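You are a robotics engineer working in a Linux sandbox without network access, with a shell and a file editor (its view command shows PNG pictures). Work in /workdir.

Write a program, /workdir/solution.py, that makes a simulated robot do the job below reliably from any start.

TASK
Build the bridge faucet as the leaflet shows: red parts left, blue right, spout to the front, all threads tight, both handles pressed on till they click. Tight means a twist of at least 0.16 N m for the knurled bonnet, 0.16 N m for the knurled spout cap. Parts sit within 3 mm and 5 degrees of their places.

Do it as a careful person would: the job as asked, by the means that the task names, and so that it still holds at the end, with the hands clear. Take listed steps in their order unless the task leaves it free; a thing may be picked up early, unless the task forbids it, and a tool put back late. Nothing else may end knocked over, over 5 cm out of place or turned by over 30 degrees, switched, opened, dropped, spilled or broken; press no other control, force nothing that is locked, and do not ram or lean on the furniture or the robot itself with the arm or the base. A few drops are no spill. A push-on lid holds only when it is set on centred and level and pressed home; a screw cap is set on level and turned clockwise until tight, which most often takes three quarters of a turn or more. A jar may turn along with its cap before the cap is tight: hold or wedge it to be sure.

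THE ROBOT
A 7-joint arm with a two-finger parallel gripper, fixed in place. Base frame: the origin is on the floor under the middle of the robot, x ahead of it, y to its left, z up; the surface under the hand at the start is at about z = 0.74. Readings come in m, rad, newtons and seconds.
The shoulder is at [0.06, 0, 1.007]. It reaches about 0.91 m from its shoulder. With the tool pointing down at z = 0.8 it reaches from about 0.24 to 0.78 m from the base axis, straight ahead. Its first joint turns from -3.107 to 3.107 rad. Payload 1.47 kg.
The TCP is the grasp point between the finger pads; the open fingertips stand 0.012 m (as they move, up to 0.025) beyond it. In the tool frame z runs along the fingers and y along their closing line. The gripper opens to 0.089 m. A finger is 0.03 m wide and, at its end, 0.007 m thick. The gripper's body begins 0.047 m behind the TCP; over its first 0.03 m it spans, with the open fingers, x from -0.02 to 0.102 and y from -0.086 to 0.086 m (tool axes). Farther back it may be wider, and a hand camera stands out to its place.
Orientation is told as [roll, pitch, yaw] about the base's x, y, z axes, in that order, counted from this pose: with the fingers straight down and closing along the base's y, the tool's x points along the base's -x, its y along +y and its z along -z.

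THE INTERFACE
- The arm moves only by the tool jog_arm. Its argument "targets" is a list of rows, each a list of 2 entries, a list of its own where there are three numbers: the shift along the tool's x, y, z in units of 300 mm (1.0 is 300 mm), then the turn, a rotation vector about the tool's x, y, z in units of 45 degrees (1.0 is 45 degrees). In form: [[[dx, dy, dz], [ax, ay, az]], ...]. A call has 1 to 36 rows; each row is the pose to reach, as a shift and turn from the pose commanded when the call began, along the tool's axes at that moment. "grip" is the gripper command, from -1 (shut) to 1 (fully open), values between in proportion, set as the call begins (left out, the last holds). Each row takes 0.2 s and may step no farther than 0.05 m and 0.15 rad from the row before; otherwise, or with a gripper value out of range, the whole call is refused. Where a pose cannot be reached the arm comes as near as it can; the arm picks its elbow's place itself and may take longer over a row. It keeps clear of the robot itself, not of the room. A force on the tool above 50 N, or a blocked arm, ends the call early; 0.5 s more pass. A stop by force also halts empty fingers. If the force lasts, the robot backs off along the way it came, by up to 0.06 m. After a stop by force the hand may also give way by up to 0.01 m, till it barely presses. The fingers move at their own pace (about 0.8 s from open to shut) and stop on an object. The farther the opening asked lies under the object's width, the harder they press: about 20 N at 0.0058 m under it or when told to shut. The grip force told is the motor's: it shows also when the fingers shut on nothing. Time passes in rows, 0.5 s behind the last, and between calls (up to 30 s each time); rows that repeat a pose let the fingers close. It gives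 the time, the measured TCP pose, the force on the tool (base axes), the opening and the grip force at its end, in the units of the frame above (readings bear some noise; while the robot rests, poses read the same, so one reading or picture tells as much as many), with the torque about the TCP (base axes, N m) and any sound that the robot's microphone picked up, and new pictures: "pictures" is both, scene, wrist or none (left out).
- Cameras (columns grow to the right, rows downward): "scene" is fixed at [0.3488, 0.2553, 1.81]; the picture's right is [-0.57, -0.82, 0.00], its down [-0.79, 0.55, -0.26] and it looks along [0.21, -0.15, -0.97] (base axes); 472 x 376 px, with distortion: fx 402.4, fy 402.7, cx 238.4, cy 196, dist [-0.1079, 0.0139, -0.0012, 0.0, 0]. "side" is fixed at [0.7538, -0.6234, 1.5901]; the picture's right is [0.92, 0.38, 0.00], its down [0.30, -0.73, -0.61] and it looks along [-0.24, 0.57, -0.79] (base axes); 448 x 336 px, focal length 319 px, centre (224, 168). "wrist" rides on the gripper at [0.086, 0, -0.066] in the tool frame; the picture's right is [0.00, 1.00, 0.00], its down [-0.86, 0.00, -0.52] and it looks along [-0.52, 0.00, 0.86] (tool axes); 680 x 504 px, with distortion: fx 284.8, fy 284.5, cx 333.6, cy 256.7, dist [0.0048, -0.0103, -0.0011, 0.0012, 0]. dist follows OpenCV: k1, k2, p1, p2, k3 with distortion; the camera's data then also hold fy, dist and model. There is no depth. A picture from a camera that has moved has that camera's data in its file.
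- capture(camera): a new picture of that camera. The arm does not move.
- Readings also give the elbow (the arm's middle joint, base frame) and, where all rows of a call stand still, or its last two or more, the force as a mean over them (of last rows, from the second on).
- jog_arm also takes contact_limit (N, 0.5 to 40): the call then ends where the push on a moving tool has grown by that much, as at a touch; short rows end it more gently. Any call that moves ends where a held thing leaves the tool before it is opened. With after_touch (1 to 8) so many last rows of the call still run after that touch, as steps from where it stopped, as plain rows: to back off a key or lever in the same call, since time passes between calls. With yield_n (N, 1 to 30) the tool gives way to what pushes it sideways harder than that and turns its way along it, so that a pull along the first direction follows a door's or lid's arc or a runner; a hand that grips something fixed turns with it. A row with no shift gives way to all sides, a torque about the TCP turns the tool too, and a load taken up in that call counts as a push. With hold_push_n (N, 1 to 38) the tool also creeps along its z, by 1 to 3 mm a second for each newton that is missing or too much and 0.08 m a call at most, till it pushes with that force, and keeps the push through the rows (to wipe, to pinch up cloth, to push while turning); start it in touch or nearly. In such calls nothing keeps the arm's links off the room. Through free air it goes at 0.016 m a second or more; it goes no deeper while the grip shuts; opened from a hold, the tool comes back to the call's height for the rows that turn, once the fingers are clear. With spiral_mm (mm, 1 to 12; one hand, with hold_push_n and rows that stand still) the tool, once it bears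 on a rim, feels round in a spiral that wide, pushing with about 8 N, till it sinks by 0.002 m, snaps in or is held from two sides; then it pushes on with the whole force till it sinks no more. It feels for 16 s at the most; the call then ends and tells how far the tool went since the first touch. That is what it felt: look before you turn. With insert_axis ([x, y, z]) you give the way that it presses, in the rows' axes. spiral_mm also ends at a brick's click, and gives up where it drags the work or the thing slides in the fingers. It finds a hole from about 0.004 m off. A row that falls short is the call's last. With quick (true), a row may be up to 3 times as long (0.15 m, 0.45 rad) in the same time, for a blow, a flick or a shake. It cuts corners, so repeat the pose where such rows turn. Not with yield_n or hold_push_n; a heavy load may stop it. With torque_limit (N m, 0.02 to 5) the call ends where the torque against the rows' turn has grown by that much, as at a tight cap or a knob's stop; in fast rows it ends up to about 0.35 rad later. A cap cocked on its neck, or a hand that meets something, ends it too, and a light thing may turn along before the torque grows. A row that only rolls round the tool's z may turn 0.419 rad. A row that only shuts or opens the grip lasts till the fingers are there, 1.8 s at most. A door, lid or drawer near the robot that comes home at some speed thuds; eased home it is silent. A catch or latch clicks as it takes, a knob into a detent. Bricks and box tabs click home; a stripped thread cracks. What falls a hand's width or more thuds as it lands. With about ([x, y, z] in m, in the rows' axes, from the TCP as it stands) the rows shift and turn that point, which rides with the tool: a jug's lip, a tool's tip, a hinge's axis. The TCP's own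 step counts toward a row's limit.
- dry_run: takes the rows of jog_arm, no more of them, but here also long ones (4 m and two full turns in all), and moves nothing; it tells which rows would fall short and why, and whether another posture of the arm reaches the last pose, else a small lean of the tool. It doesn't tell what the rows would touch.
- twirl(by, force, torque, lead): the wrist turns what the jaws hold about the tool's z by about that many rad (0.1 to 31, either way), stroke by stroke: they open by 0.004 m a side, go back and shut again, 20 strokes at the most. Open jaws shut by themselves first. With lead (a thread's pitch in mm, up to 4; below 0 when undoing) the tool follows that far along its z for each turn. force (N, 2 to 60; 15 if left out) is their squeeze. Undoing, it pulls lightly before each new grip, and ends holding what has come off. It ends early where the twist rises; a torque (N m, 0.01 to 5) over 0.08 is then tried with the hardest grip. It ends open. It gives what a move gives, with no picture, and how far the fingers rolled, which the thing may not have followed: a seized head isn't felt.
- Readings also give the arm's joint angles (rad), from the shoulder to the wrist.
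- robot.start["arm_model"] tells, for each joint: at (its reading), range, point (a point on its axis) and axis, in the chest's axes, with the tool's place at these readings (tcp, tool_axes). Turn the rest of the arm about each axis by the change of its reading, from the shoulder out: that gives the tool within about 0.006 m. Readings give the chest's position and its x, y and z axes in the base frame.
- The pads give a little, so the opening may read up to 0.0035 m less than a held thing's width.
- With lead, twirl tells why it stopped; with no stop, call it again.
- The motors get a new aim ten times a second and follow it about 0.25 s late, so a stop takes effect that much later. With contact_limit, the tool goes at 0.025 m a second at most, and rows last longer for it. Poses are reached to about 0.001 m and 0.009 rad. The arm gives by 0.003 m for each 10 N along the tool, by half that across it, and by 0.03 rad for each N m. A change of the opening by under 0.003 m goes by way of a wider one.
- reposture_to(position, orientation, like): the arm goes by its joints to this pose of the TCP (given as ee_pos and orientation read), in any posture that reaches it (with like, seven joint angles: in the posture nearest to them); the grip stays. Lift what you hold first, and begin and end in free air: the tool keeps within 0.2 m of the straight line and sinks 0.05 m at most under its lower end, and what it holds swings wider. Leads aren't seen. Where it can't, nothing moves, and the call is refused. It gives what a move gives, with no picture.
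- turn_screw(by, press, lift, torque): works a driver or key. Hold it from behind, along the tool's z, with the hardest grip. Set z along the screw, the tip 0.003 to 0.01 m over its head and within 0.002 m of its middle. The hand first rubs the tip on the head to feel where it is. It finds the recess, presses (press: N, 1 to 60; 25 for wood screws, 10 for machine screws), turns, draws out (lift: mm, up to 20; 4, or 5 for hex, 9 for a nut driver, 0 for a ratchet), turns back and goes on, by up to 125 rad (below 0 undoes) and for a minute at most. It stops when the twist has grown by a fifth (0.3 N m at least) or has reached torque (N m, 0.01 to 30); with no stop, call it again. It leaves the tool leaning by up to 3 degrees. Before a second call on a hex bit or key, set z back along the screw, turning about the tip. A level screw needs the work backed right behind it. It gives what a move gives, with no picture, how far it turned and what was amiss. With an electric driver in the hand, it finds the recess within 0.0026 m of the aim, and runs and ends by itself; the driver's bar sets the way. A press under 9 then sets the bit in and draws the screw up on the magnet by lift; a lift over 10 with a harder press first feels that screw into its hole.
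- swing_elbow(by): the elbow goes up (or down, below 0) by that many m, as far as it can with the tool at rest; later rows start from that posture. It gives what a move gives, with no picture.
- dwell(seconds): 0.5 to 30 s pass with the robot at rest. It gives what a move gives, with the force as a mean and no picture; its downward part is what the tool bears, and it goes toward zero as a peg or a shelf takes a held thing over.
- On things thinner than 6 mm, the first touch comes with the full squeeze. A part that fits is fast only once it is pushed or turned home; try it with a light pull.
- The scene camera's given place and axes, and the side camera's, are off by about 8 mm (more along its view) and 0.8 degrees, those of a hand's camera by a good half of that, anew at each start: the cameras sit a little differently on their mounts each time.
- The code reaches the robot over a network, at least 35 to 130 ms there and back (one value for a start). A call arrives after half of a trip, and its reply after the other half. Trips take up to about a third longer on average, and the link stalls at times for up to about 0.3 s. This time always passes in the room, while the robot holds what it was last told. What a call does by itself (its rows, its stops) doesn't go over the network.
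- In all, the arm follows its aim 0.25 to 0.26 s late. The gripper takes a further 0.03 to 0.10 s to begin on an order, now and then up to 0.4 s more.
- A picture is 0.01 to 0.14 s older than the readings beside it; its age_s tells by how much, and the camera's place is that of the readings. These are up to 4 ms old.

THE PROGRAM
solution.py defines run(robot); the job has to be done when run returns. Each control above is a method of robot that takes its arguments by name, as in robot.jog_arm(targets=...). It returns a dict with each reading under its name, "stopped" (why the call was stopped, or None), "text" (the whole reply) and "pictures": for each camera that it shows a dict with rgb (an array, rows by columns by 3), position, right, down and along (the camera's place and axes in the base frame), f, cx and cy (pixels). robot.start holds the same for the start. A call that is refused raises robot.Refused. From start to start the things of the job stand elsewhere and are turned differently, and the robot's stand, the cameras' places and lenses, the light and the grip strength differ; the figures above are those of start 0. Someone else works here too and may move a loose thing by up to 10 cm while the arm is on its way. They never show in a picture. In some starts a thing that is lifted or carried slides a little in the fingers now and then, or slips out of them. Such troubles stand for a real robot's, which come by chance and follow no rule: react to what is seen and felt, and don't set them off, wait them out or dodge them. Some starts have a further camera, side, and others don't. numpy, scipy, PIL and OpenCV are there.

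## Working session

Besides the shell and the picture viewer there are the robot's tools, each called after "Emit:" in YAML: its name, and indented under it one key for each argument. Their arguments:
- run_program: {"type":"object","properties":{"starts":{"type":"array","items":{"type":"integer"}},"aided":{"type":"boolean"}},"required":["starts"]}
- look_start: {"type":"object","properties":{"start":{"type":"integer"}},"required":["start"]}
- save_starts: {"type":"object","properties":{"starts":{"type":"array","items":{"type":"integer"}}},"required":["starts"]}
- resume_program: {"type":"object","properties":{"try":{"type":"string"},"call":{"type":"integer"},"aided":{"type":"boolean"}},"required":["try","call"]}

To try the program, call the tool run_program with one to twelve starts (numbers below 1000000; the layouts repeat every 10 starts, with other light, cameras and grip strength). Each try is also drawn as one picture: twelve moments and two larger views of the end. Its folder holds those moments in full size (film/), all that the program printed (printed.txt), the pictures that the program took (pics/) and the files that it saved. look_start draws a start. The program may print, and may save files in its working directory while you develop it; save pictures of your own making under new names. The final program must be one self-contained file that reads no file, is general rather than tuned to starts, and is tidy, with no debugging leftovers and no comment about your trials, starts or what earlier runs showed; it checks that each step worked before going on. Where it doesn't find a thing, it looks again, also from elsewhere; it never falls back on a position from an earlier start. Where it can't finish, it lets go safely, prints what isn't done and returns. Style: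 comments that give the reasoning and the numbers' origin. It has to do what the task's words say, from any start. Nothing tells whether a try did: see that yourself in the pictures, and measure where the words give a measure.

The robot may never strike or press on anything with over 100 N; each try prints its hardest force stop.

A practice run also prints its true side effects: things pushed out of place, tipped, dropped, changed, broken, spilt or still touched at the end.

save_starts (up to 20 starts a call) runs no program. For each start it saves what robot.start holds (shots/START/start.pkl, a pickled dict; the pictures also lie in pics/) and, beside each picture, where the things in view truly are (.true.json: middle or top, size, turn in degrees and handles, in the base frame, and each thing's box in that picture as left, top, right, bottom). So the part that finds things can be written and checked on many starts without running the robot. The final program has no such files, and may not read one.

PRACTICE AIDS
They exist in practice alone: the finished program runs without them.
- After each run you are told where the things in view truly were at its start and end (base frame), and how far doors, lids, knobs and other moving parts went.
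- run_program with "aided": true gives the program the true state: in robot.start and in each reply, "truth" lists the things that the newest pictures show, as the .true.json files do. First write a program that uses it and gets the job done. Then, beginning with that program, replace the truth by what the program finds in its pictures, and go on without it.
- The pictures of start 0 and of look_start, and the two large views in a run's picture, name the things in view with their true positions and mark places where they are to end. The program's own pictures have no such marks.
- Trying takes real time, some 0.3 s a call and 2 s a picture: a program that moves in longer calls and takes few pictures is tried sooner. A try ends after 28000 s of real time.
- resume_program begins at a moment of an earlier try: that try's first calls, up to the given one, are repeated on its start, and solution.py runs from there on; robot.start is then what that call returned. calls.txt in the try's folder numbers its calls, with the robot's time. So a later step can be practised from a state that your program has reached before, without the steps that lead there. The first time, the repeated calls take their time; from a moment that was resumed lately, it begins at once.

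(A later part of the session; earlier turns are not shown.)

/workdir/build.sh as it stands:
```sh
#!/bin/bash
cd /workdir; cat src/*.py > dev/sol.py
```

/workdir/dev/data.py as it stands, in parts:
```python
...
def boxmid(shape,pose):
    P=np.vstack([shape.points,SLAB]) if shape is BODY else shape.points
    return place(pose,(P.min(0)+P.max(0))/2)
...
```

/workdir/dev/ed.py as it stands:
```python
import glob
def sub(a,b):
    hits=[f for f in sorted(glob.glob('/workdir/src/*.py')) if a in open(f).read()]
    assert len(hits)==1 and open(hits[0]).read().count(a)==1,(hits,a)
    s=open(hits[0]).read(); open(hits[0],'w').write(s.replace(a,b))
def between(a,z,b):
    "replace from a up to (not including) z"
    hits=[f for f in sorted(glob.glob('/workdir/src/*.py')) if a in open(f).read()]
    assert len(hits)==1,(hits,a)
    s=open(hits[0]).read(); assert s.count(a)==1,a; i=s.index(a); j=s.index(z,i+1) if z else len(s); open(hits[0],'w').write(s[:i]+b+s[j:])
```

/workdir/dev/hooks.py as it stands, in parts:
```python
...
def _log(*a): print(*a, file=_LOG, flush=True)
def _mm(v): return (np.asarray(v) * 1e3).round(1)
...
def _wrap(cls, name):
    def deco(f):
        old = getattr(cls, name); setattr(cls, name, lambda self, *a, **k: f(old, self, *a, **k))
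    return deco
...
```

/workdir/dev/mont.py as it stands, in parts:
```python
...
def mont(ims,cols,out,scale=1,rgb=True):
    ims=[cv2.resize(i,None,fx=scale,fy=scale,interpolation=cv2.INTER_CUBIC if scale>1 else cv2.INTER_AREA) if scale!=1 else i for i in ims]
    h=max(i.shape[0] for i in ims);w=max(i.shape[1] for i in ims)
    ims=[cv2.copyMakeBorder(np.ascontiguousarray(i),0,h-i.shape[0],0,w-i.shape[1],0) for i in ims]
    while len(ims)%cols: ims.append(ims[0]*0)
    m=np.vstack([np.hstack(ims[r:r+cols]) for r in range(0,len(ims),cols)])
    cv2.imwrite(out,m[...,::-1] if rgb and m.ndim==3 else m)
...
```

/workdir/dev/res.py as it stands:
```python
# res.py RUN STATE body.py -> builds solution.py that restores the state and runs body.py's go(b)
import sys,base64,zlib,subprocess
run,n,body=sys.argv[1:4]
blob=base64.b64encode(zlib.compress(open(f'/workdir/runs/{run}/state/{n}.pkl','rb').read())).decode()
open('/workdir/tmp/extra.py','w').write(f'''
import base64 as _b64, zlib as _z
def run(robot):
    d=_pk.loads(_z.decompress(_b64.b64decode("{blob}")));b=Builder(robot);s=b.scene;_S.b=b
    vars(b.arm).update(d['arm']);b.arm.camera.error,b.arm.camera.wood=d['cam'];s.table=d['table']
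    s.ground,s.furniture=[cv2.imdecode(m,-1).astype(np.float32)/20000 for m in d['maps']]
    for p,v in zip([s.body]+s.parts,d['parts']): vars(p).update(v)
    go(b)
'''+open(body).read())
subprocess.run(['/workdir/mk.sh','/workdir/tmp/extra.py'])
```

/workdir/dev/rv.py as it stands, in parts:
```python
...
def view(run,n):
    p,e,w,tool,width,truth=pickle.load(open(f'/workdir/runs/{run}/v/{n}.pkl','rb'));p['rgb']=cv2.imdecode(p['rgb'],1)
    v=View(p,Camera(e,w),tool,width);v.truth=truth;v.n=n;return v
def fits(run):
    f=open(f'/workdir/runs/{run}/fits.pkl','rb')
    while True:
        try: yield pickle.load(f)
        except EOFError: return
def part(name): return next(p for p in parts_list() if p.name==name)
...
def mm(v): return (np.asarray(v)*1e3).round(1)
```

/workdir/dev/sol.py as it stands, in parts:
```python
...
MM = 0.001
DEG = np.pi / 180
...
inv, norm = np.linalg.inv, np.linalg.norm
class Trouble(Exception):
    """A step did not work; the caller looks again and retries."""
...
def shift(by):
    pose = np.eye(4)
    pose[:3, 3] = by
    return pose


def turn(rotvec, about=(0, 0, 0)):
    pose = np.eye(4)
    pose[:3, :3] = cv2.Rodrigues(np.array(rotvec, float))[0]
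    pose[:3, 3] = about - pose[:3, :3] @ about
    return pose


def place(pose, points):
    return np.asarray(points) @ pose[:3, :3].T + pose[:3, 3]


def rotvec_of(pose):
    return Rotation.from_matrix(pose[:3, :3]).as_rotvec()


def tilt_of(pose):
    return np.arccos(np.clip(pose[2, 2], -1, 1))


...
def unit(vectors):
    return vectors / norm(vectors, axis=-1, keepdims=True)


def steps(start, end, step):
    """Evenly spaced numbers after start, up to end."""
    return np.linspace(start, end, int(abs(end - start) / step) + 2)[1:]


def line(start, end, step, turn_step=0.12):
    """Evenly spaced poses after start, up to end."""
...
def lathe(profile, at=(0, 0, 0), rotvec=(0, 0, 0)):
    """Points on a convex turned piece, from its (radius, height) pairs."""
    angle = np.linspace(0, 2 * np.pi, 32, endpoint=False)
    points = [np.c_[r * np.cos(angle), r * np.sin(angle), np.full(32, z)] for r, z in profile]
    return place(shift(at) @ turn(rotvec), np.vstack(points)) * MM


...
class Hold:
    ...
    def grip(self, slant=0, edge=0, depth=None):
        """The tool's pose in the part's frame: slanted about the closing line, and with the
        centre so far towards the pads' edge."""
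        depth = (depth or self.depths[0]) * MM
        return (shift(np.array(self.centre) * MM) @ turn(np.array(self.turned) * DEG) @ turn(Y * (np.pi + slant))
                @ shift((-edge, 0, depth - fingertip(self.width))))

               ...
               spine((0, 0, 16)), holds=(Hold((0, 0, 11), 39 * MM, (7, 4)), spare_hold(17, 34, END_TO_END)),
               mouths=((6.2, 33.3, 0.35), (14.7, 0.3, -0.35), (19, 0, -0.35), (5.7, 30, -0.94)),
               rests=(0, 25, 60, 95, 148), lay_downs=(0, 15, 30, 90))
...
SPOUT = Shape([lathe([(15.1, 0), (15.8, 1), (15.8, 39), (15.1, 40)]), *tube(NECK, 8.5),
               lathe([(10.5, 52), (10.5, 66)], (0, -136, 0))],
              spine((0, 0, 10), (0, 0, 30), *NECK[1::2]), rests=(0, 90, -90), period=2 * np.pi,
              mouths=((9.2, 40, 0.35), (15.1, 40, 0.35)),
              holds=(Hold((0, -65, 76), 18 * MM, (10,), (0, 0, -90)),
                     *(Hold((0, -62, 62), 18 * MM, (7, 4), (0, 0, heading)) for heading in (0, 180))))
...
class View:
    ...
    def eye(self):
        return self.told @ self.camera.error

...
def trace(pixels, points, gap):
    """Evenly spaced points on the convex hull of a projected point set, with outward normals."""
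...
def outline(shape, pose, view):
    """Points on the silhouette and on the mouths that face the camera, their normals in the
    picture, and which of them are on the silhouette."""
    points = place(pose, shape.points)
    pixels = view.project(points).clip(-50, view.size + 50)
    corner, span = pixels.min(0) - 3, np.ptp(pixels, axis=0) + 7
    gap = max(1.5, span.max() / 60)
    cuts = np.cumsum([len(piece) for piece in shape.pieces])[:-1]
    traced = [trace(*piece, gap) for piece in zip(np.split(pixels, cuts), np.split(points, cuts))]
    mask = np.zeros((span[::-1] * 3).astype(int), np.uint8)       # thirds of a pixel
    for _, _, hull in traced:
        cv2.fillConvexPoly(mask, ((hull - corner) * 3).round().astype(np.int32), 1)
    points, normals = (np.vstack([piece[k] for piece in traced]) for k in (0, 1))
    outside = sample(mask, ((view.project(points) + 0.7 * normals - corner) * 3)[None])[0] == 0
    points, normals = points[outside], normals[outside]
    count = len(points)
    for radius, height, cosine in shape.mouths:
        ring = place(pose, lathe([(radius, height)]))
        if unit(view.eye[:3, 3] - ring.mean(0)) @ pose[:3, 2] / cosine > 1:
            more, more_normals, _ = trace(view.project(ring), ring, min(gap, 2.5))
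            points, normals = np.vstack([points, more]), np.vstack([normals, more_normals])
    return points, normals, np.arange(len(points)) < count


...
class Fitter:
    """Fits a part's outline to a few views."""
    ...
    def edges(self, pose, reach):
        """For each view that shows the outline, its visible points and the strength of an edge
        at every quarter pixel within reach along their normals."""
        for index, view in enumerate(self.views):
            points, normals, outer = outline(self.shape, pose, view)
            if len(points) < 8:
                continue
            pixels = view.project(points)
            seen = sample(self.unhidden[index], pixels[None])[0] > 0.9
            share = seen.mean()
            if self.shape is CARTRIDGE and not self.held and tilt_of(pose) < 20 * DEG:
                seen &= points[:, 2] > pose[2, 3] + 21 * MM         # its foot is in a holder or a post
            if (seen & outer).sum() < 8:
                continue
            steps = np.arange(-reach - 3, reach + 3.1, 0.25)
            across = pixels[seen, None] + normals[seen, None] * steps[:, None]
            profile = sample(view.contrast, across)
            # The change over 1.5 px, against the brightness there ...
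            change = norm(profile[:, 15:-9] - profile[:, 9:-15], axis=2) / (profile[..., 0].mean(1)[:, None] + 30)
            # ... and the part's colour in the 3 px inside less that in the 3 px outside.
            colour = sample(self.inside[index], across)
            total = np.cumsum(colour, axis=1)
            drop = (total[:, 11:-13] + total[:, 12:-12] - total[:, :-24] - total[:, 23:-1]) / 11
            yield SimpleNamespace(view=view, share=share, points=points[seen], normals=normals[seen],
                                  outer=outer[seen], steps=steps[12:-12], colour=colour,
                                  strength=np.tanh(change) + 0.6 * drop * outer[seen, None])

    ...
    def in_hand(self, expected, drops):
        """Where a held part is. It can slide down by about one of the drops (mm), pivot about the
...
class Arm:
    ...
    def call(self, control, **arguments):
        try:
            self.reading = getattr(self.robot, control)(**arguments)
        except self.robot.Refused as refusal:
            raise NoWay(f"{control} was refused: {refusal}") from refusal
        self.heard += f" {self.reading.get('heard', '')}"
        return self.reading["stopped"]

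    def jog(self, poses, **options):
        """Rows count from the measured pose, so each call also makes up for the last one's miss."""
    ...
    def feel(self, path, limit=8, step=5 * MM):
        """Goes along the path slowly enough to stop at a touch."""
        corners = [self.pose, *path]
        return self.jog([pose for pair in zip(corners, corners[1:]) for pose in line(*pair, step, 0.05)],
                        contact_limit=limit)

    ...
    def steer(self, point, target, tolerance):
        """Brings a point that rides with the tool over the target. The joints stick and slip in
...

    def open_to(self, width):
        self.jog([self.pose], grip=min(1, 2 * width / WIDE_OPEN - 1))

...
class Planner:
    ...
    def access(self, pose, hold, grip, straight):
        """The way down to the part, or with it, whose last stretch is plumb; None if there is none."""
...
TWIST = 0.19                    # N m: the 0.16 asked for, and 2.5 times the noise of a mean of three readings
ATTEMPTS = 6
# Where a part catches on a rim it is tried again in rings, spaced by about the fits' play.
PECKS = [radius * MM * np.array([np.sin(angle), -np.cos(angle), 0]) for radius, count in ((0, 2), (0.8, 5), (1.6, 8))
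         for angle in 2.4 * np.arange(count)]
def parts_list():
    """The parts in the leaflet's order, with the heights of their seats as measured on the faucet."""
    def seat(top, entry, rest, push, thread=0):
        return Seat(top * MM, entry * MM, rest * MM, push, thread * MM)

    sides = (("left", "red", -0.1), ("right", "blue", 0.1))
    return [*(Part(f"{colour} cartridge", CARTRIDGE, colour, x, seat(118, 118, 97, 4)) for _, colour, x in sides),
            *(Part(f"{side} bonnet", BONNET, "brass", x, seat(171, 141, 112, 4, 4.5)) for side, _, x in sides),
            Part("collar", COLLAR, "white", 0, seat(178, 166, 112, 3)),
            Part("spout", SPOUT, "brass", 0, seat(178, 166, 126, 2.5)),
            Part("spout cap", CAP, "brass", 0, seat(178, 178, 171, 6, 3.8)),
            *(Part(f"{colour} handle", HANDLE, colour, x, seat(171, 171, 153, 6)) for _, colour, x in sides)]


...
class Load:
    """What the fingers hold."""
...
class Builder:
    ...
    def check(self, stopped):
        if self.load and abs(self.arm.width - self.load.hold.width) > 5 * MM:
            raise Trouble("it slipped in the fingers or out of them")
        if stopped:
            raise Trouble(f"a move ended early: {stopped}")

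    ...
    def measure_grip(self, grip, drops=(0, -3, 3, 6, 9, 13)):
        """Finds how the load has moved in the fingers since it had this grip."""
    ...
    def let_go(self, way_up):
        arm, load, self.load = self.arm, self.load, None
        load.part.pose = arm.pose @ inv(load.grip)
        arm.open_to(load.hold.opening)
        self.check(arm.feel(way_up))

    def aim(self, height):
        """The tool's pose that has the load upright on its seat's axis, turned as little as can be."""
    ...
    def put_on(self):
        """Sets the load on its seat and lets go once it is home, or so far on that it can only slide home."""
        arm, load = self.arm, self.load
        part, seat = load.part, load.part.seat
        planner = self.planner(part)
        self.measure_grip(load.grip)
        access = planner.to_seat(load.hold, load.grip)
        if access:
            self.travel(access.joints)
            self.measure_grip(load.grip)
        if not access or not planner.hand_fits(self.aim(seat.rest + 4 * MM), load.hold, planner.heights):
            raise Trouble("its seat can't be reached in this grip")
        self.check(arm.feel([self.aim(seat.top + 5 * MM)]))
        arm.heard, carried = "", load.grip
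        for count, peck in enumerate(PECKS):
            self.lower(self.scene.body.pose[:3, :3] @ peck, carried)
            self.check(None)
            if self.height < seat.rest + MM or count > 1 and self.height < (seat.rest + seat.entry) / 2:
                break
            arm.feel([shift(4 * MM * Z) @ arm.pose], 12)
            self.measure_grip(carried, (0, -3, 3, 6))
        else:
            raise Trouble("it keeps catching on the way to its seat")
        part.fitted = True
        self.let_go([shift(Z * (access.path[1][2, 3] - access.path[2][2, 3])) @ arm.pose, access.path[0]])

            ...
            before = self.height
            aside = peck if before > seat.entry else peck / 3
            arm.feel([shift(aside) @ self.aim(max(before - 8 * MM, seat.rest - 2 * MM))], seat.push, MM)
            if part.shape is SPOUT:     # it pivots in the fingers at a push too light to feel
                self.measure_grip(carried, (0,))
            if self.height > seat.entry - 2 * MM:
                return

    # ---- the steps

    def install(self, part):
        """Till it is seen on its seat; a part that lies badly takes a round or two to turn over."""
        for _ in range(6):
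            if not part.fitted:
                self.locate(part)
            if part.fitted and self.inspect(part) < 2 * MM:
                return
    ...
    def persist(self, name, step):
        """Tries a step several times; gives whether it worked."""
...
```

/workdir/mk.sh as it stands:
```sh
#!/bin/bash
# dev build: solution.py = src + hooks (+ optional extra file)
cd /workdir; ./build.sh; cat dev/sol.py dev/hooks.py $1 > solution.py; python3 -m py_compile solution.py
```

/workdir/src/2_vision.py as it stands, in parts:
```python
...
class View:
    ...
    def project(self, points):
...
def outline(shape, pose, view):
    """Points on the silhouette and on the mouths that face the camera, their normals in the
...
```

View /workdir/tmp/m.png

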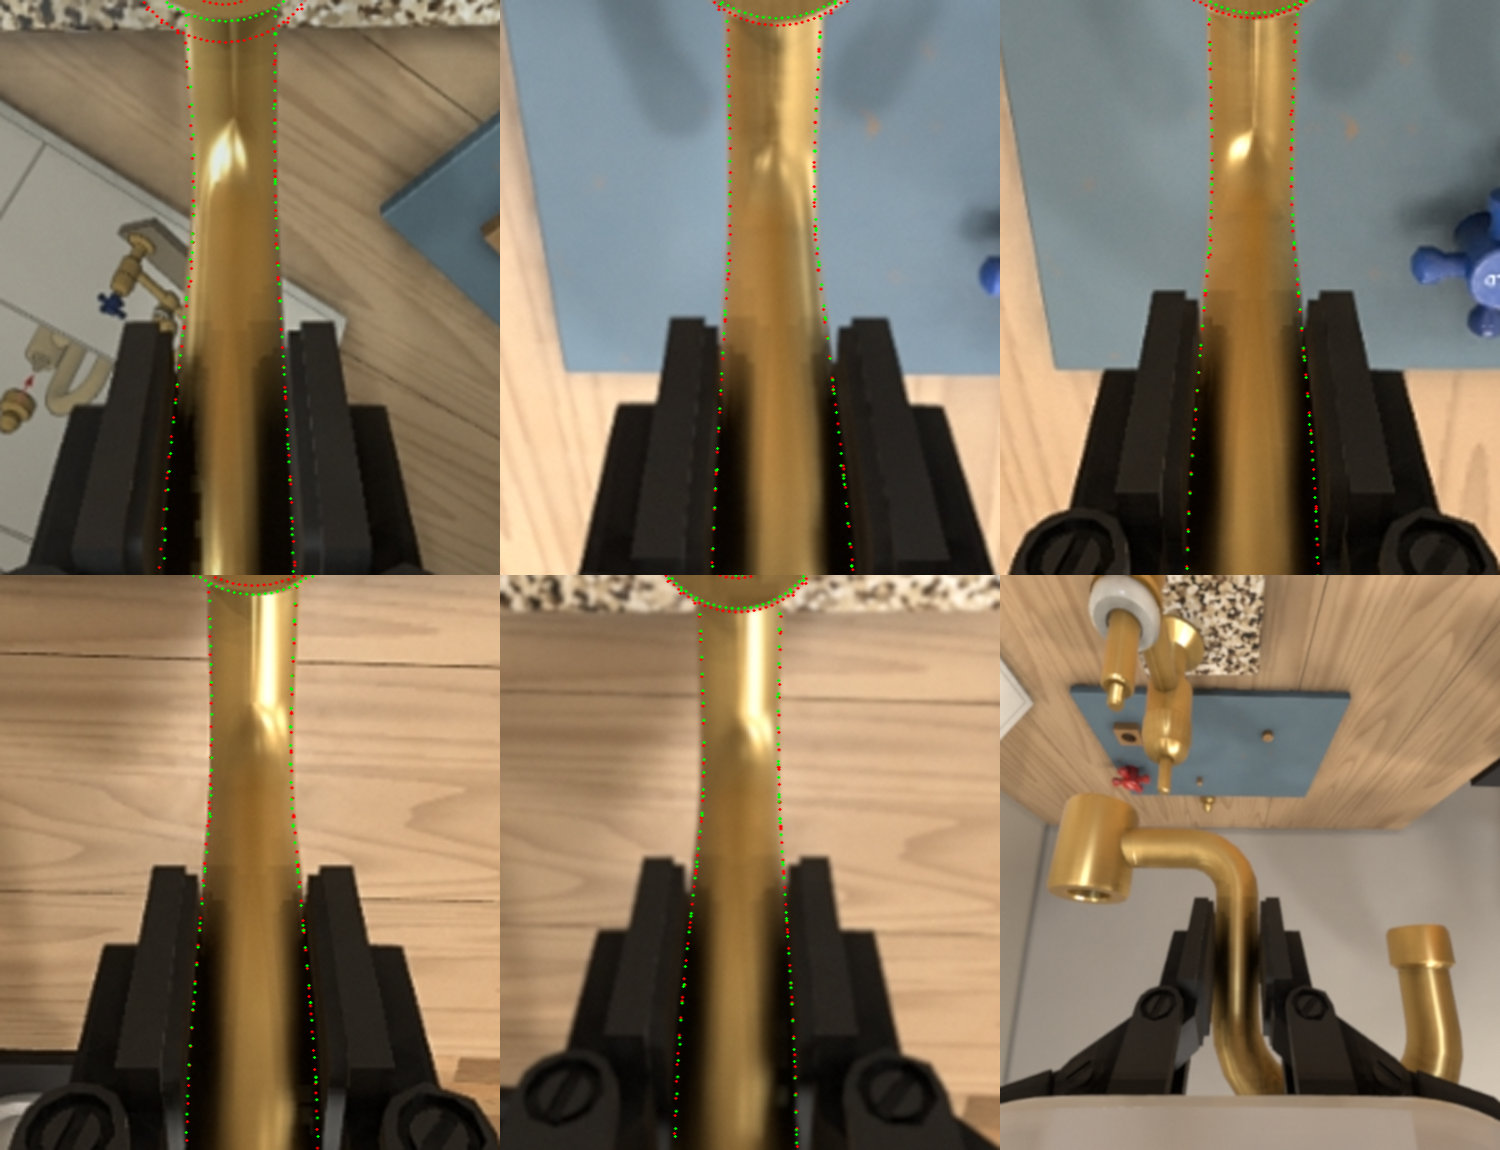

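```bash
cd /workdir; cat > tmp/a.py <<'E'
import sys,glob; sys.path.insert(0,'/workdir/dev')
from rv import *
T=[];U=[]
for run,n in (('019_start20',87),('019_start25',79),('018_start4',74),('018_start4',75),('019_start24',77)):
    f=[f for f in fits(run) if f[1] and f[2]==[n]][0];v=view(run,n)
    im=v.rgb.copy();k=3;x0,y0=(v.project(place(f[4],Z*.03))-50).astype(int)
    im=cv2.resize(im[y0:y0+100,x0:x0+100],None,fx=k,fy=k,interpolation=cv2.INTER_CUBIC);U.append(im.copy())
    for pose,col in ((f[3][0],(255,0,0)),(f[4],(0,255,0))):
        P,_,_=outline(SPOUT,pose,v);u=(v.project(P)-(x0,y0)+.5)*k-.5
        for q in u: cv2.circle(im,tuple((q*16).astype(int).tolist()),14,col,-1,cv2.LINE_AA,4)
    T.append(im)
mont(U+T,5,'tmp/m.png')
E
python3 tmp/a.py
```

```text
(no output)
```

View /workdir/tmp/m.png

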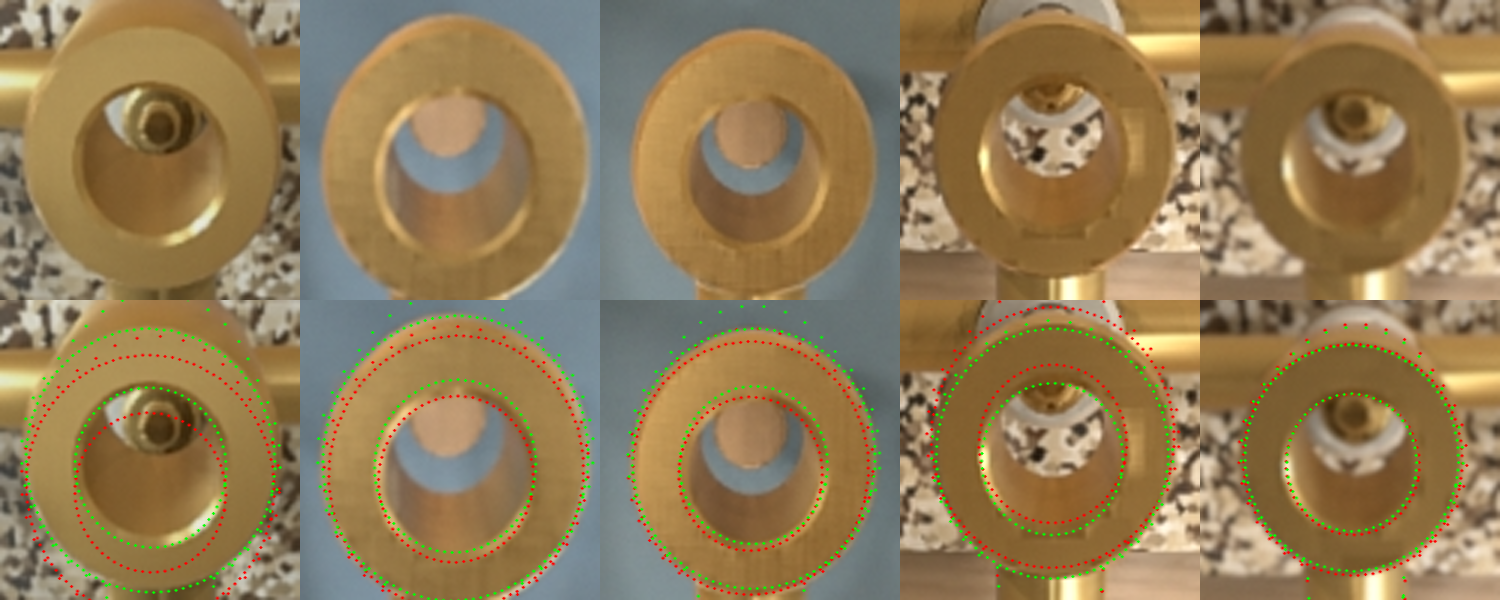

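```bash
cd /workdir; cat > tmp/e.py <<'E'
import sys; sys.path.insert(0,'/workdir/dev')
from ed import *
between('''    count = len(points)
    for radius, height, cosine in shape.mouths:''','''    return points, normals, np.arange''','''    count, last = len(points), None
    for radius, height, cosine in shape.mouths:
        ring = place(pose, lathe([(radius, height)]))
        if unit(view.eye[:3, 3] - ring.mean(0)) @ pose[:3, 2] / cosine > 1:
            more, more_normals, hull = trace(view.project(ring), ring, min(gap, 2.5))
            # The far end of a bore shows only through its near end.
            shown = [abs(cosine) < 0.9 or cv2.pointPolygonTest(last, pixel, True) > 2 for pixel in view.project(more)]
            points, normals = np.vstack([points, more[shown]]), np.vstack([normals, more_normals[shown]])
            last = hull.astype(np.float32)
''')
sub('''(14.7, 0.3, -0.35), (19, 0, -0.35), (5.7, 30, -0.94)''','''(19, 0, -0.35), (14.7, 0.3, -0.35), (5.7, 30, -0.94)''')
sub('''mouths=((9.2, 40, 0.35), (15.1, 40, 0.35)),''','''mouths=((15.1, 40, 0.35), (8.8, 39.6, 0.35), (8.3, 1, 0.94)),''')
sub('''            if (seen & outer).sum() < 8:''','''            if self.shape is SPOUT and self.held:
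                seen &= norm(points - view.tool[:3, 3], axis=1) > 35 * MM       # it mirrors the black fingers
            if (seen & outer).sum() < 8:''')
E
python3 tmp/e.py; ./build.sh; cat > tmp/hs.py <<'E'
import sys,glob; sys.path.insert(0,'/workdir/dev')
from rv import *
import sol
D=[]
for run in sorted(glob.glob('runs/01[89]*')):
    run=run[5:];F=[f for f in fits(run) if f[1] and f[0]=='spout'];last=-9;k=0
    for f in F:
        n=f[2][0];k=k+1 if n==last+1 else 0;last=n
        if k<2: D.append((run,n,view(run,n),f[3][0],f[4]))
def ev(show=False):
    E=[];T=[]
    for run,n,v,e,old in D:
        p=Fitter(part('spout'),[v],held=True).in_hand(e,(0,-3,3,6,9,13));t=[t for t in v.truth if 'swan' in t['name']][0]
        R=e[:3,:3];d=lambda q:mm((boxmid(SPOUT,q)-t['centre']+Z*.0014)@R)
        E.append([*d(p),tilt_of(p)/DEG-t['tilt']])
        if show: print(run[4:],n,'old',d(old),f'{tilt_of(old)/DEG:.1f}','new',d(p),f"{tilt_of(p)/DEG:.1f} true {t['tilt']} moved",mm((p[:3,3]-e[:3,3])@R))
    E=np.array(E);return np.sqrt((E**2).mean(0)).round(2),E.mean(0).round(2)
if __name__=='__main__':
    print(ev(True))
E
python3 tmp/hs.py
```

```text
start0 74 old [ 0.6  0.9 -0.7] 2.0 new [ 0.6  0.9 -0.7] 1.8 true 2 moved [ 0.5 -0.1  0. ]
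start0 75 old [-0.1 -0.9 -0.3] 0.3 new [-0.1 -0.9 -0.3] 0.3 true 0 moved [-0.1  0.3  0.2]
start1 74 old [ 0.8  1.6 -0.1] 2.3 new [ 0.8  1.5 -0.1] 1.9 true 2 moved [-0.3 -0.5 -0.3]
start1 75 old [0.7 2.  0.1] 0.4 new [0.7 1.9 0.1] 0.6 true 0 moved [-0.5 -0.6 -0.4]
start4 74 old [ 0.5  1.9 -1.5] 4.7 new [ 0.5  1.3 -1.5] 2.3 true 2 moved [ 0.4 -0.1  0. ]
start4 75 old [-0.9 -0.2 -1.2] 3.7 new [-0.9 -0.  -1.1] 3.3 true 3 moved [ 0.1 -4.5 -3.5]
start5 78 old [-1.3  0.4 -0.1] 2.1 new [-1.3  0.3 -0. ] 1.9 true 2 moved [-0.4  0.   0.1]
start5 79 old [ 0.6  1.1 -0.4] 0.3 new [ 0.6  1.1 -0.4] 0.3 true 0 moved [-0.2  0.1  0.1]
start20 86 old [0.3 1.7 0.2] 3.1 new [0.3 1.6 0.3] 2.8 true 3 moved [-0.6  0.2  0.3]
start20 87 old [ 0.3 -0.1  1.6] 4.5 new [ 0.3 -0.1 -1.2] 4.5 true 7 moved [ 0.1  5.7 -3.9]
start21 86 old [0.1 2.1 0.2] 2.7 new [0.1 1.9 0.3] 2.2 true 2 moved [ 0.  -0.2  0. ]
start21 87 old [0.2 1.5 0.1] 0.3 new [0.2 1.5 0.1] 0.5 true 0 moved [-0.3 -0.7 -0.6]
start22 74 old [ 0.9 -0.4 -0.4] 1.9 new [ 0.9 -0.4 -0.4] 1.8 true 2 moved [ 0.5 -0.2 -0.1]
start22 75 old [-0.9  0.9 -0.1] 0.2 new [-0.9  0.9 -0.2] 0.2 true 0 moved [-0.1 -0.2 -0.1]
start23 74 old [-0.3 -0.3  0.4] 2.3 new [-0.3 -0.3  3.3] 2.0 true 2 moved [-0.2  0.7  3.5]
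start23 75 old [ 1.5 -0.1  0.4] 0.2 new [ 1.5 -0.1  0.4] 0.3 true 0 moved [-0.9 -0.7 -0.4]
start24 76 old [ 1.2 -0.2 -0.8] 1.8 new [ 1.2 -0.2 -0.8] 1.7 true 2 moved [ 0.1 -0.   0. ]
start24 77 old [ 1.5  1.2 -3.5] 0.2 new [ 1.5  1.2 -3.6] 0.2 true 0 moved [ 0.1 -0.5 -3.4]
start24 133 old [-0.1  0.9 -2.5] 98.4 new [-0.1  0.9 -2.5] 98.3 true 93 moved [ 4.5  0.1 -0.7]
start24 134 old [-1.2  0.7 -0.2] 0.4 new [-1.2  0.7 -0.2] 0.4 true 5 moved [0.2 0.1 0. ]
start24 177 old [-0.4 -1.4 -2.6] 89.8 new [-0.4 -1.4 -2.6] 89.9 true 94 moved [-2.3  0.2 -0.7]
start24 189 old [-0.3 -1.2 -3.3] 92.5 new [-0.3 -1.2 -3.3] 92.5 true 93 moved [ 0.9  0.1 -0.6]
start24 190 old [-0.4  0.8 -1.3] 0.2 new [-0.4  0.8 -1.3] 0.2 true 1 moved [ 0.  0. -0.]
start24 243 old [ 0.5  0.6 -2.4] 96.7 new [ 0.4  0.7 -2.9] 93.6 true 93 moved [ 1.7  0.1 -1.2]
start24 244 old [-0.3  1.  -0.1] 0.1 new [-0.3  1.  -0.1] 0.1 true 3 moved [-0.1  0.   0.1]
start24 291 old [ 0.   1.2 -3.2] 97.7 new [ 0.   1.2 -3.2] 97.7 true 93 moved [ 4.4  0.  -0.6]
start24 292 old [1.6 0.8 0.7] 4.0 new [1.6 0.8 0.7] 4.0 true 4 moved [ 4.6  0.1 -0.9]
start25 79 old [ 1.  -0.1 -0.5] 4.7 new [ 1.  -0.6 -0.4] 2.5 true 3 moved [-0.   1.1  1. ]
start25 80 old [-1.   1.1  2.1] 0.4 new [-1.   1.1 -0.4] 0.5 true 2 moved [-0.1  0.1  0.3]
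start26 74 old [ 0.3  0.8 -0.2] 2.2 new [ 0.3  0.8 -0.2] 2.0 true 2 moved [ 0.1 -0.1 -0. ]
start26 75 old [-0.8 -0.1 -0.3] 0.6 new [-0.8 -0.1 -0.3] 0.6 true 0 moved [ 0.6 -0.4 -0.3]
start27 76 old [-0.9 -0.1 -0.1] 1.9 new [-0.9 -0.1 -0.1] 1.8 true 2 moved [0.4 0.1 0.1]
start27 77 old [1.1 0.2 0.1] 0.3 new [1.1 0.2 0.1] 0.3 true 0 moved [ 0.8 -0.6 -0.3]
start29 74 old [ 0.2 -1.3 -3.6] 1.9 new [ 0.2 -0.8 -0.8] 3.0 true 3 moved [0.1 2.  1.4]
start29 75 old [-0.4  0.8 -3.6] 0.3 new [-0.4  0.9 -3.7] 0.6 true 1 moved [-0.1  0.7  0.5]
start29 132 old [-0.4 -0.4 -0.3] 87.8 new [-0.4 -0.4 -0.4] 87.8 true 87 moved [-1.7  0.2 -0.5]
start29 133 old [ 0.9  0.7 -1. ] 0.8 new [ 0.9  0.7 -1.1] 0.8 true 1 moved [-1.   0.  -0.8]
start30 75 old [-1.   1.1 -0.1] 1.7 new [-1.   1.1 -0.1] 1.7 true 2 moved [0.5 0.3 0.3]
start30 76 old [ 1.3  0.1 -0.1] 0.2 new [ 1.3  0.1 -0.2] 0.2 true 1 moved [-0.3  0.  -0.1]
start31 74 old [ 1.4  0.9 -0.3] 1.9 new [ 1.4  0.9 -0.3] 1.8 true 3 moved [0.1 0.2 0.2]
start31 75 old [0.9 0.8 0.3] 0.2 new [0.9 0.8 0.3] 0.2 true 1 moved [-0.1  0.2  0.1]
(array([0.83, 0.96, 1.5 , 1.66]), array([ 0.19,  0.49, -0.7 , -0.17]))
```

```bash
cd /workdir; cat > tmp/e.py <<'E'
import sys; sys.path.insert(0,'/workdir/dev')
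from ed import *
between('''        arm.heard, carried = "", load.grip
''','''    # ---- the steps''','''        arm.heard = ""
        if not (self.ease_on if part.shape is SPOUT else self.peck_on)():
            raise Trouble("it keeps catching on the way to its seat")
        part.fitted = True
        self.let_go([shift(Z * (access.path[1][2, 3] - access.path[2][2, 3])) @ arm.pose, access.path[0]])

    def centre(self, pose):
        """Nudges the load's foot to where it is at this pose of the tool, well within the fits' play."""
        foot = inv(self.load.grip)[:3, 3]
        self.arm.steer(foot, place(pose, foot), 0.3 * MM)

    def peck_on(self):
        """Lowers the load, again a little aside each time that it catches; gives whether it got on."""
        seat, carried = self.load.part.seat, self.load.grip
        for count, peck in enumerate(PECKS):
            self.lower(self.scene.body.pose[:3, :3] @ peck)
            self.check(None)
            if self.height < seat.rest + MM or count > 1 and self.height < (seat.rest + seat.entry) / 2:
                return True
            self.arm.feel([shift(4 * MM * Z) @ self.arm.pose], 12)
            self.measure_grip(carried, (0, -3, 3, 6))
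        return False

    def lower(self, peck):
        """Lowers the load along its seat's axis, aimed so far aside, for as long as it gets on."""
        arm, seat = self.arm, self.load.part.seat
        if self.height > seat.entry:
            pose = shift(peck) @ self.aim(seat.entry + 2 * MM)
            if arm.feel([shift(2 * MM * Z) @ pose], seat.push, 2 * MM):
                return
            self.centre(pose)
        before = np.inf
        while seat.rest + MM < self.height < before - MM:
            before = self.height
            aside = peck if before > seat.entry else peck / 3
            arm.feel([shift(aside) @ self.aim(max(before - 8 * MM, seat.rest - 2 * MM))], seat.push, MM)
            if self.height > seat.entry - 2 * MM:
                return

    def ease_on(self):
        """As peck_on, for the spout: each touch makes it pivot in the fingers, so it is centred anew by feel.
        The camera looks along its sleeve and tells its height only to 4 mm."""
        arm, seat = self.arm, self.load.part.seat
        weight, centred = arm.weigh(3), False
        for count, peck in enumerate(PECKS):
            # The sleeve has five times as much play on the stud as on the riser under it.
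            self.sink(self.scene.body.pose[:3, :3] @ peck * (0 if centred else 5), weight)
            if self.height < seat.rest + 4 * MM or count > 1 and self.height < (seat.rest + seat.entry) / 2:
                return True
            self.check(arm.feel([shift(Z * (max(0, seat.entry - self.height) + 5 * MM)) @ arm.pose], 12))
            centred = self.feel_stud(weight)
            if not centred:
                self.measure_grip(self.load.grip)
        return False

    def sink(self, aside, weight):
        """Lowers the spout step by step, giving way sideways, till the faucet takes some of its weight.
        A contact stop would come too late: the spout pivots at 2.5 N."""
        arm, seat = self.arm, self.load.part.seat
        pose = shift(aside) @ self.aim(self.height - 2 * MM)
        arm.jog(line(arm.pose, pose, 2 * MM, 0.02))
        self.centre(pose)
        for height in steps(self.height, seat.rest - 4 * MM, 1.5 * MM):
            self.check(arm.jog([shift(aside) @ self.aim(height)]))
            push = arm.weigh() - weight
            aside = aside + GIVE * push * (1, 1, 0) * (norm(push[:2]) > TOUCH)
            if push[2] > (TOUCH if height > seat.entry - 5 * MM else seat.push):
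                return

    def feel_stud(self, weight):
        """Nudges the sleeve from side to side against the stud. Midway between the touches it is on the
        riser's axis, which tells how it has pivoted. Gives False if the stud isn't inside it."""
        arm, load, body = self.arm, self.load, self.scene.body.pose
        pose, foot = arm.pose, inv(load.grip)[:3, 3]

        def play(way):
            for far in np.arange(1, 10) * MM:
                arm.jog([shift(far * way) @ pose])
                push = (weight - arm.weigh()) * (1, 1, 0)
                if norm(push) > TOUCH and push @ way > 0:
                    return (place(arm.pose, foot) - place(pose, foot) - GIVE * push) @ way
            return None

        for way in body[:3, [1, 0, 1]].T:
            if (forth := play(way)) is None or (back := play(-way)) is None:
                return False
            pose = shift(way * (forth - back) / 2) @ pose
        held = pose @ inv(load.grip)
        pinch, closing = place(held, np.array(load.hold.centre) * MM), pose[:3, 1]
        off, swing = np.array([body[:3, 3] - held[:3, 3], np.cross(closing, held[:3, 3] - pinch)]) * (1, 1, 0)
        angle = off @ swing / (swing @ swing)
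        load.grip = inv(shift(off - angle * swing) @ turn(angle * closing, pinch) @ held) @ pose
        return True

''')
sub('''    def open_to(self, width):''','''    def weigh(self, seconds=1):
        """The force on the tool; a second's mean is good to 0.1 N."""
        self.call("dwell", seconds=seconds)
        return np.array(self.reading["mean force"])

    def open_to(self, width):''')
sub('''ATTEMPTS = 6
''','''TOUCH = 0.6                     # N: five times the noise of a weighing
GIVE = 0.4 * MM                 # how far the held spout's sleeve springs for each N, as measured
ATTEMPTS = 6
''')
sub('''seat(178, 166, 126, 2.5)''','''seat(178, 166, 126, 2)''')
E
python3 tmp/e.py; cat >> dev/hooks.py <<'E'
@_wrap(Builder, 'feel_stud')
def _(old, s, *a):
    n = _S.n; g = s.load.grip; h = s.height; r = old(s, *a); d = g @ inv(s.load.grip); _log(f'  feel_stud {_S.n-n} {r} h {h*1e3:.1f} moved {_mm(d[:3,3])} {(rotvec_of(d)/DEG).round(1)}'); return r
@_wrap(Builder, 'sink')
def _(old, s, aside, w):
    n = _S.n; r = old(s, aside, w); B = s.scene.body.pose; _log(f'  sink #{n}-{_S.n} aside {_mm(aside@B[:3,:3])[:2]} foot {_mm((inv(B)@s.arm.pose@inv(s.load.grip))[:3,3])} push {((s.arm.reading["mean force"]-w)@B[:3,:3]).round(1)}'); return r
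@_wrap(Arm, 'weigh')
def _(old, s, *a):
    r = old(s, *a); b = _S.b
    if b.load: B = b.scene.body.pose; _log(f'    #{_S.n} W {_mm((inv(B)@s.pose@inv(b.load.grip))[:3,3])} {(r@B[:3,:3]).round(1)}')
    return r
E
cat > tmp/x1.py <<'E'
def go(b):
    p=b.scene.parts[5];h=SPOUT.holds[0];b.load=Load(p,h,h.grip());b.put_on();b.persist('spout',partial(b.swivel,p))
E
python3 dev/res.py 019_start24 407 tmp/x1.py; ls runs/019_start2[09]/state; grep -n "INSTALL" runs/019_start2[09]/log.txt | grep -i "spout$"
```

```text
runs/019_start20/state:
112.pkl
121.pkl
133.pkl
253.pkl
26.pkl
363.pkl
407.pkl
472.pkl
603.pkl
642.pkl
68.pkl
683.pkl
689.pkl

runs/019_start29/state:
101.pkl
227.pkl
25.pkl
361.pkl
413.pkl
585.pkl
59.pkl
606.pkl
673.pkl
690.pkl
698.pkl
831.pkl
886.pkl
940.pkl
959.pkl
967.pkl
runs/019_start20/log.txt:546:INSTALL #407 real 1123 spout
runs/019_start20/log.txt:907:INSTALL #683 real 1955 spout
runs/019_start29/log.txt:529:INSTALL #413 real 1093 spout
runs/019_start29/log.txt:792:INSTALL #606 real 1602 spout
runs/019_start29/log.txt:884:INSTALL #673 real 1812 spout
runs/019_start29/log.txt:908:INSTALL #690 real 1856 spout
runs/019_start29/log.txt:1224:INSTALL #940 real 2487 spout
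runs/019_start29/log.txt:1250:INSTALL #959 real 2520 spout
```

Emit:
resume_program:
  try: "019_start24"
  call: 428
  aided: true

```text
start 24: the program ran to its end; ended at 1306 s after 415 calls; force stops 0; side effects: none; picture: runs/021_start24/film.png
truly, at the start (base frame, m): faucet body on its granite slab middle [0.632, -0.165, 0.829], turned -88.0 degrees; red cartridge middle [0.744, -0.42, 0.791], turned -96.0 degrees; blue cartridge middle [0.73, 0.065, 0.791], turned -90.0 degrees; porcelain collar middle [0.473, -0.049, 0.747], turned 153.0 degrees; swan neck spout middle [0.555, -0.454, 0.815], turned -6.0 degrees; knurled bonnet middle [0.522, -0.212, 0.757], turned 103.0 degrees; hot handle middle [0.754, 0.157, 0.769], turned 102.0 degrees; knurled bonnet middle [0.737, -0.221, 0.757], turned 58.0 degrees; cold handle middle [0.637, -0.521, 0.769], turned 175.0 degrees; knurled spout cap middle [0.643, 0.266, 0.758], turned 87.0 degrees; collar board middle [0.62, 0.125, 0.753], turned -90.0 degrees
truly, at the end (base frame, m): faucet body on its granite slab middle [0.632, -0.165, 0.829], turned -88.0 degrees; red cartridge middle [0.65, -0.064, 0.874], turned -89.0 degrees; blue cartridge middle [0.657, -0.264, 0.874], turned -130.0 degrees; porcelain collar middle [0.654, -0.164, 0.859], turned 140.0 degrees; swan neck spout middle [0.587, -0.166, 0.928], turned -88.0 degrees; knurled bonnet middle [0.657, -0.264, 0.864], turned 109.0 degrees; hot handle middle [0.754, 0.157, 0.769], turned 102.0 degrees; knurled bonnet middle [0.651, -0.064, 0.864], turned 87.0 degrees; cold handle middle [0.637, -0.521, 0.769], turned 175.0 degrees; knurled spout cap middle [0.643, 0.266, 0.758], turned 87.0 degrees; collar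 board middle [0.62, 0.125, 0.753], turned -90.0 degrees
```

```bash
cd /workdir; grep -v '^    #' runs/021_start24/log.txt | sed -E 's/ +/ /g; s/\[ /[/g' | cut -c1-170; grep ' W ' runs/021_start24/log.txt | sed -E 's/ +/ /g; s/\[ /[/g; s/ W//; s/[][]//g' | head -75 | paste - - -
```

```text
PUT_ON #0 real 2
 held v1 0.00 tilt 0.2 TRUTH d[1.1 -1.4 -2.7] tilt 0 dyaw 0.1 moved [-0.9 -0.2 0.6] -0.6 seat [0. -0.2 201.7] spin 0.1
 held v2 0.00 tilt 0.2 TRUTH d[1.1 -1.4 -3.1] tilt 0 dyaw 0.1 moved [0.5 0. -0.3] 0.3 seat [0.1 0.2 204.7] spin 0.1
 steer 2 [0.1 0.2 -0.4]
 sink #5-32 aside [0. 0.] foot [-0.6 -0.7 163.8] push [-0.2 -1.1 1.2]
 feel_stud 66 True h 170.2 moved [0.7 2.4 2.1] [1.8 -0. -0. ]
 steer 1 [0.2 -0.1 0.2]
 sink #99-111 aside [0. 0.] foot [0.7 -0.5 164. ] push [-0.8 -3.4 3.2]
 feel_stud 72 True h 169.4 moved [-0.2 1.3 1.1] [1. -0. -0.]
 steer 2 [0.1 -0. -0.6]
 sink #184-193 aside [0. 0.] foot [0.5 0.5 164.7] push [-0.4 -1.4 2.2]
 feel_stud 70 True h 169.4 moved [0. 3.8 3.4] [2.9 -0. -0. ]
 steer 1 [-0.2 0.1 0.1]
 sink #264-276 aside [0. 0.] foot [-0.1 0.1 164.2] push [0.9 -1.5 2.3]
 feel_stud 66 True h 170.8 moved [-0.4 0.9 0.8] [0.7 -0. -0. ]
 steer 1 [-0.1 0.1 -0. ]
 sink #343-405 aside [0. 0.] foot [-0. -0.7 124.8] push [-0. -0.8 2.1]
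SWIVEL #407 real 643 spout
INSTALL #407 real 643 spout
INSPECT #407 real 643 spout
 fixed spout v[3, 4, 5] 0.82 at [655.7 -164.3 126.4] tilt 2.0 TRUTH d[1.4 -1.2 -2.3] tilt 2 dyaw -0.1 seat [-0.9 -0.7 126.5] spin -0.0
 #5 0.2 0. 183.9 -0.1 -0. -2.8	 #10 0.8 -0.3 180.2 -0.1 0.1 -3. 	 #12 -0.1 0.5 179.  0.1 -0. -3. 
 #14 -0.8 0.3 176.9 0. -0.2 -2.8	 #16 -0.6 0.5 175.5 0.1 -0.2 -3. 	 #18 0.6 0.2 173.6 -0. -0.1 -2.9
 #20 -0.2 -1.3 172.8 -0.2 -0.2 -3.1	 #22 0.7 1.3 171.2 0.1 0.1 -2.8	 #24 -0.1 -0.1 169.9 -0.2 -0.2 -2.8
 #26 -0.3 0.9 167.7 -0. 0. -2.7	 #28 0.3 0. 166.9 0.1 -0.2 -2.7	 #30 -0.5 -0.5 165.7 0.1 0. -2.9
 #32 -0.6 -0.7 163.8 -0.3 -1.2 -1.7	 #35 -0.5 -0.8 170.2 -0.1 -0. -2.6	 #37 0. 2. 169.9 0.1 0.1 -3.2
 #39 0. 2. 169.9 0.1 -0.1 -2.9	 #41 -1.9 2.9 170.3 0.1 -0.7 -2.9	 #43 -0. -1.1 170.3 0.1 -0.1 -3. 
 #45 -0.4 -2.9 170.3 0.1 -0. -3. 	 #47 -0.4 -2.9 170.3 0. -0.1 -2.9	 #49 -0.1 -5.4 169.9 -0.1 0. -2.9
 #51 -0.6 -6.1 170.3 0. -0. -2.6	 #53 -0.6 -6.1 170.3 -0. -0.1 -3.1	 #55 -1.2 -7.2 169.9 0.3 2.5 -3.9
 #57 0.7 -3.1 171.2 -0.1 -0. -2.8	 #59 2. -1.1 170.3 -0. -0. -3.	 #61 2.4 -1.9 170.1 -0.1 0. -2.9
 #63 3.9 -2.3 170.3 -0. -0.1 -3. 	 #65 4. -2.1 169.4 0.1 -0.1 -2.8	 #67 4. -1.8 169.9 -1.1 -0.2 -3.5
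 #69 -0.2 -1.3 170.5 -0. -0.2 -3.2	 #71 -2.2 -1.7 169.7 0.3 0. -2.9	 #73 -3.5 -2.7 169.9 -0.1 0.1 -2.8
 #75 -4.2 -0.8 171.3 -0. 0.2 -2.9	 #77 -5.5 -1.8 170.2 1.1 -0.5 -2.9	 #79 -0.9 -1.5 169.7 0.1 -0. -3. 
 #81 -1.5 1. 170.6 0. 0.2 -3. 	 #83 -0.5 0.3 170.4 -0.1 0.2 -2.8	 #85 -0.7 2.1 171.1 -0.5 0.1 -3.1
 #87 -0.5 2.7 169.8 0.3 -2.2 -2.7	 #89 -1.9 -1.7 169.8 -0.1 0.1 -2.9	 #91 -0.7 -4.6 169.7 -0.1 0.1 -2.9
 #93 0.8 -4.6 169.7 -0.1 -0.1 -2.9	 #95 -1.3 -6. 170.7 -0. 0.1 -2.9	 #97 -0.5 -6.1 171.2 0.4 0.1 -3. 
 #99 -1.9 -7.6 169.6 0. 2.2 -4. 	 #103 -0.3 -0.1 168.5 -0.1 0.2 -3. 	 #105 0.4 -1.2 167.  -0.3 -0.4 -3.1
 #107 -1.2 0.6 165.2 0.3 -0. -2.8	 #109 0.5 -0.7 164.  -0. 0.1 -3.1	 #111 0.7 -0.5 164.  -0.8 -3.5 0.4
 #114 0.1 1.5 169.6 -0. -0. -2.8	 #116 2.6 2.1 169.3 0.1 -0.1 -2.9	 #118 0.2 3.4 169.4 -0. 0. -2.8
 #120 1. 3.8 169.3 -0.1 -0.2 -3.1	 #122 1.2 4.5 169.2 -0.1 -3.1 -1.8	 #124 0. 1.7 169.8 0.1 0. -3.1
 #126 0.7 -1.8 169.1 0.2 0. -2.9	 #128 1.3 -2.5 169.  -0.1 -0.1 -3. 	 #130 0.3 -3.6 170.  0. -0. -2.9
 #132 1.2 -5.1 169.4 0.1 0.1 -2.9	 #134 1.1 -5.2 169.5 0.1 0.1 -3.1	 #136 0.8 -5.9 169.7 -0.1 2. -3.5
 #138 1.3 -1.6 169.1 0.1 0.1 -3. 	 #140 3.5 -0.4 169.6 0.1 0.1 -2.9	 #142 5. -1.9 169.2 0.1 -0.1 -2.9
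 #144 4.6 -0.3 169.4 0. -0. -2.9	 #146 5. -1.2 169.5 -0. 0.1 -3.1	 #148 5.3 -1. 169.  -2.6 -0. -3.3
 #150 1. 0.5 169.8 -0.1 0.1 -3.2	 #152 -1.2 -1. 169.1 0. -0. -2.6	 #154 -2.5 -1.2 169.5 -0.1 0.1 -2.5
 #156 -3.2 -1.8 169.7 0.1 -0. -3. 	 #158 -3.2 -0.3 170.2 -0.2 0.2 -2.9	 #160 -4.7 -1.2 168.  0.4 0.3 -3.1
```

```bash
cd /workdir; cat > tmp/x1.py <<'E'
def go(b):
    p=b.scene.parts[5];h=SPOUT.holds[0];b.load=Load(p,h,h.grip());arm=b.arm;B=b.scene.body.pose
    arm.feel([b.aim(.215)]);P0=arm.pose;R=P0[:3,:3];D=[];cmd=np.zeros(3)
    def step(d,n=1):
        nonlocal cmd
        cmd=cmd+d;v=R.T@B[:3,:3]@d/.3
        arm.call('jog_arm',targets=[[(v*(k+1)/n).tolist(),[0,0,0]] for k in range(n)])
        D.append([*cmd,*(B[:3,:3].T@(arm.pose[:3,3]-P0[:3,3])),*(inv(B)@arm.pose@inv(h.grip()))[:3,3],*(B[:3,:3].T@rotvec_of(arm.pose@inv(P0))),*arm.joints])
    for ax,n in ((-Z,40),(Z,20),(Y,20),(-Y,20),(X,20),(-X,20)):
        for k in range(n): step(ax*.3*MM)
    for k in range(5): step(0*Z)
    for k in range(5):
        step(Z*8*MM,4);step(-Z*6*MM,4);step(-Z*MM);step(-Z*MM)
    np.save('D.npy',np.array(D))
E
python3 dev/res.py 019_start24 407 tmp/x1.py
```

```text
(no output)
```

Emit:
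resume_program:
  try: "019_start24"
  call: 428

```text
start 24: the program ran to its end; ended at 948 s after 166 calls; force stops 0; side effects: faucet spout is still touched; picture: runs/022_start24/film.png
truly, at the start (base frame, m): faucet body on its granite slab middle [0.632, -0.165, 0.829], turned -88.0 degrees; red cartridge middle [0.744, -0.42, 0.791], turned -96.0 degrees; blue cartridge middle [0.73, 0.065, 0.791], turned -90.0 degrees; porcelain collar middle [0.473, -0.049, 0.747], turned 153.0 degrees; swan neck spout middle [0.555, -0.454, 0.815], turned -6.0 degrees; knurled bonnet middle [0.522, -0.212, 0.757], turned 103.0 degrees; hot handle middle [0.754, 0.157, 0.769], turned 102.0 degrees; knurled bonnet middle [0.737, -0.221, 0.757], turned 58.0 degrees; cold handle middle [0.637, -0.521, 0.769], turned 175.0 degrees; knurled spout cap middle [0.643, 0.266, 0.758], turned 87.0 degrees; collar board middle [0.62, 0.125, 0.753], turned -90.0 degrees
truly, at the end (base frame, m): faucet body on its granite slab middle [0.632, -0.165, 0.829], turned -88.0 degrees; red cartridge middle [0.65, -0.064, 0.874], turned -89.0 degrees; blue cartridge middle [0.657, -0.264, 0.874], turned -130.0 degrees; porcelain collar middle [0.654, -0.164, 0.859], turned 140.0 degrees; swan neck spout middle [0.589, -0.166, 1.014], turned -88.0 degrees; knurled bonnet middle [0.657, -0.264, 0.864], turned 109.0 degrees; hot handle middle [0.754, 0.157, 0.769], turned 102.0 degrees; knurled bonnet middle [0.651, -0.064, 0.864], turned 87.0 degrees; cold handle middle [0.637, -0.521, 0.769], turned 175.0 degrees; knurled spout cap middle [0.643, 0.266, 0.758], turned 87.0 degrees; leaflet middle [0.926, -0.18, 0.873], turned -92.0 degrees; collar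 board middle [0.62, 0.125, 0.753], turned -90.0 degrees; spout board middle [0.628, -0.468, 0.764], turned -96.0 degrees
```

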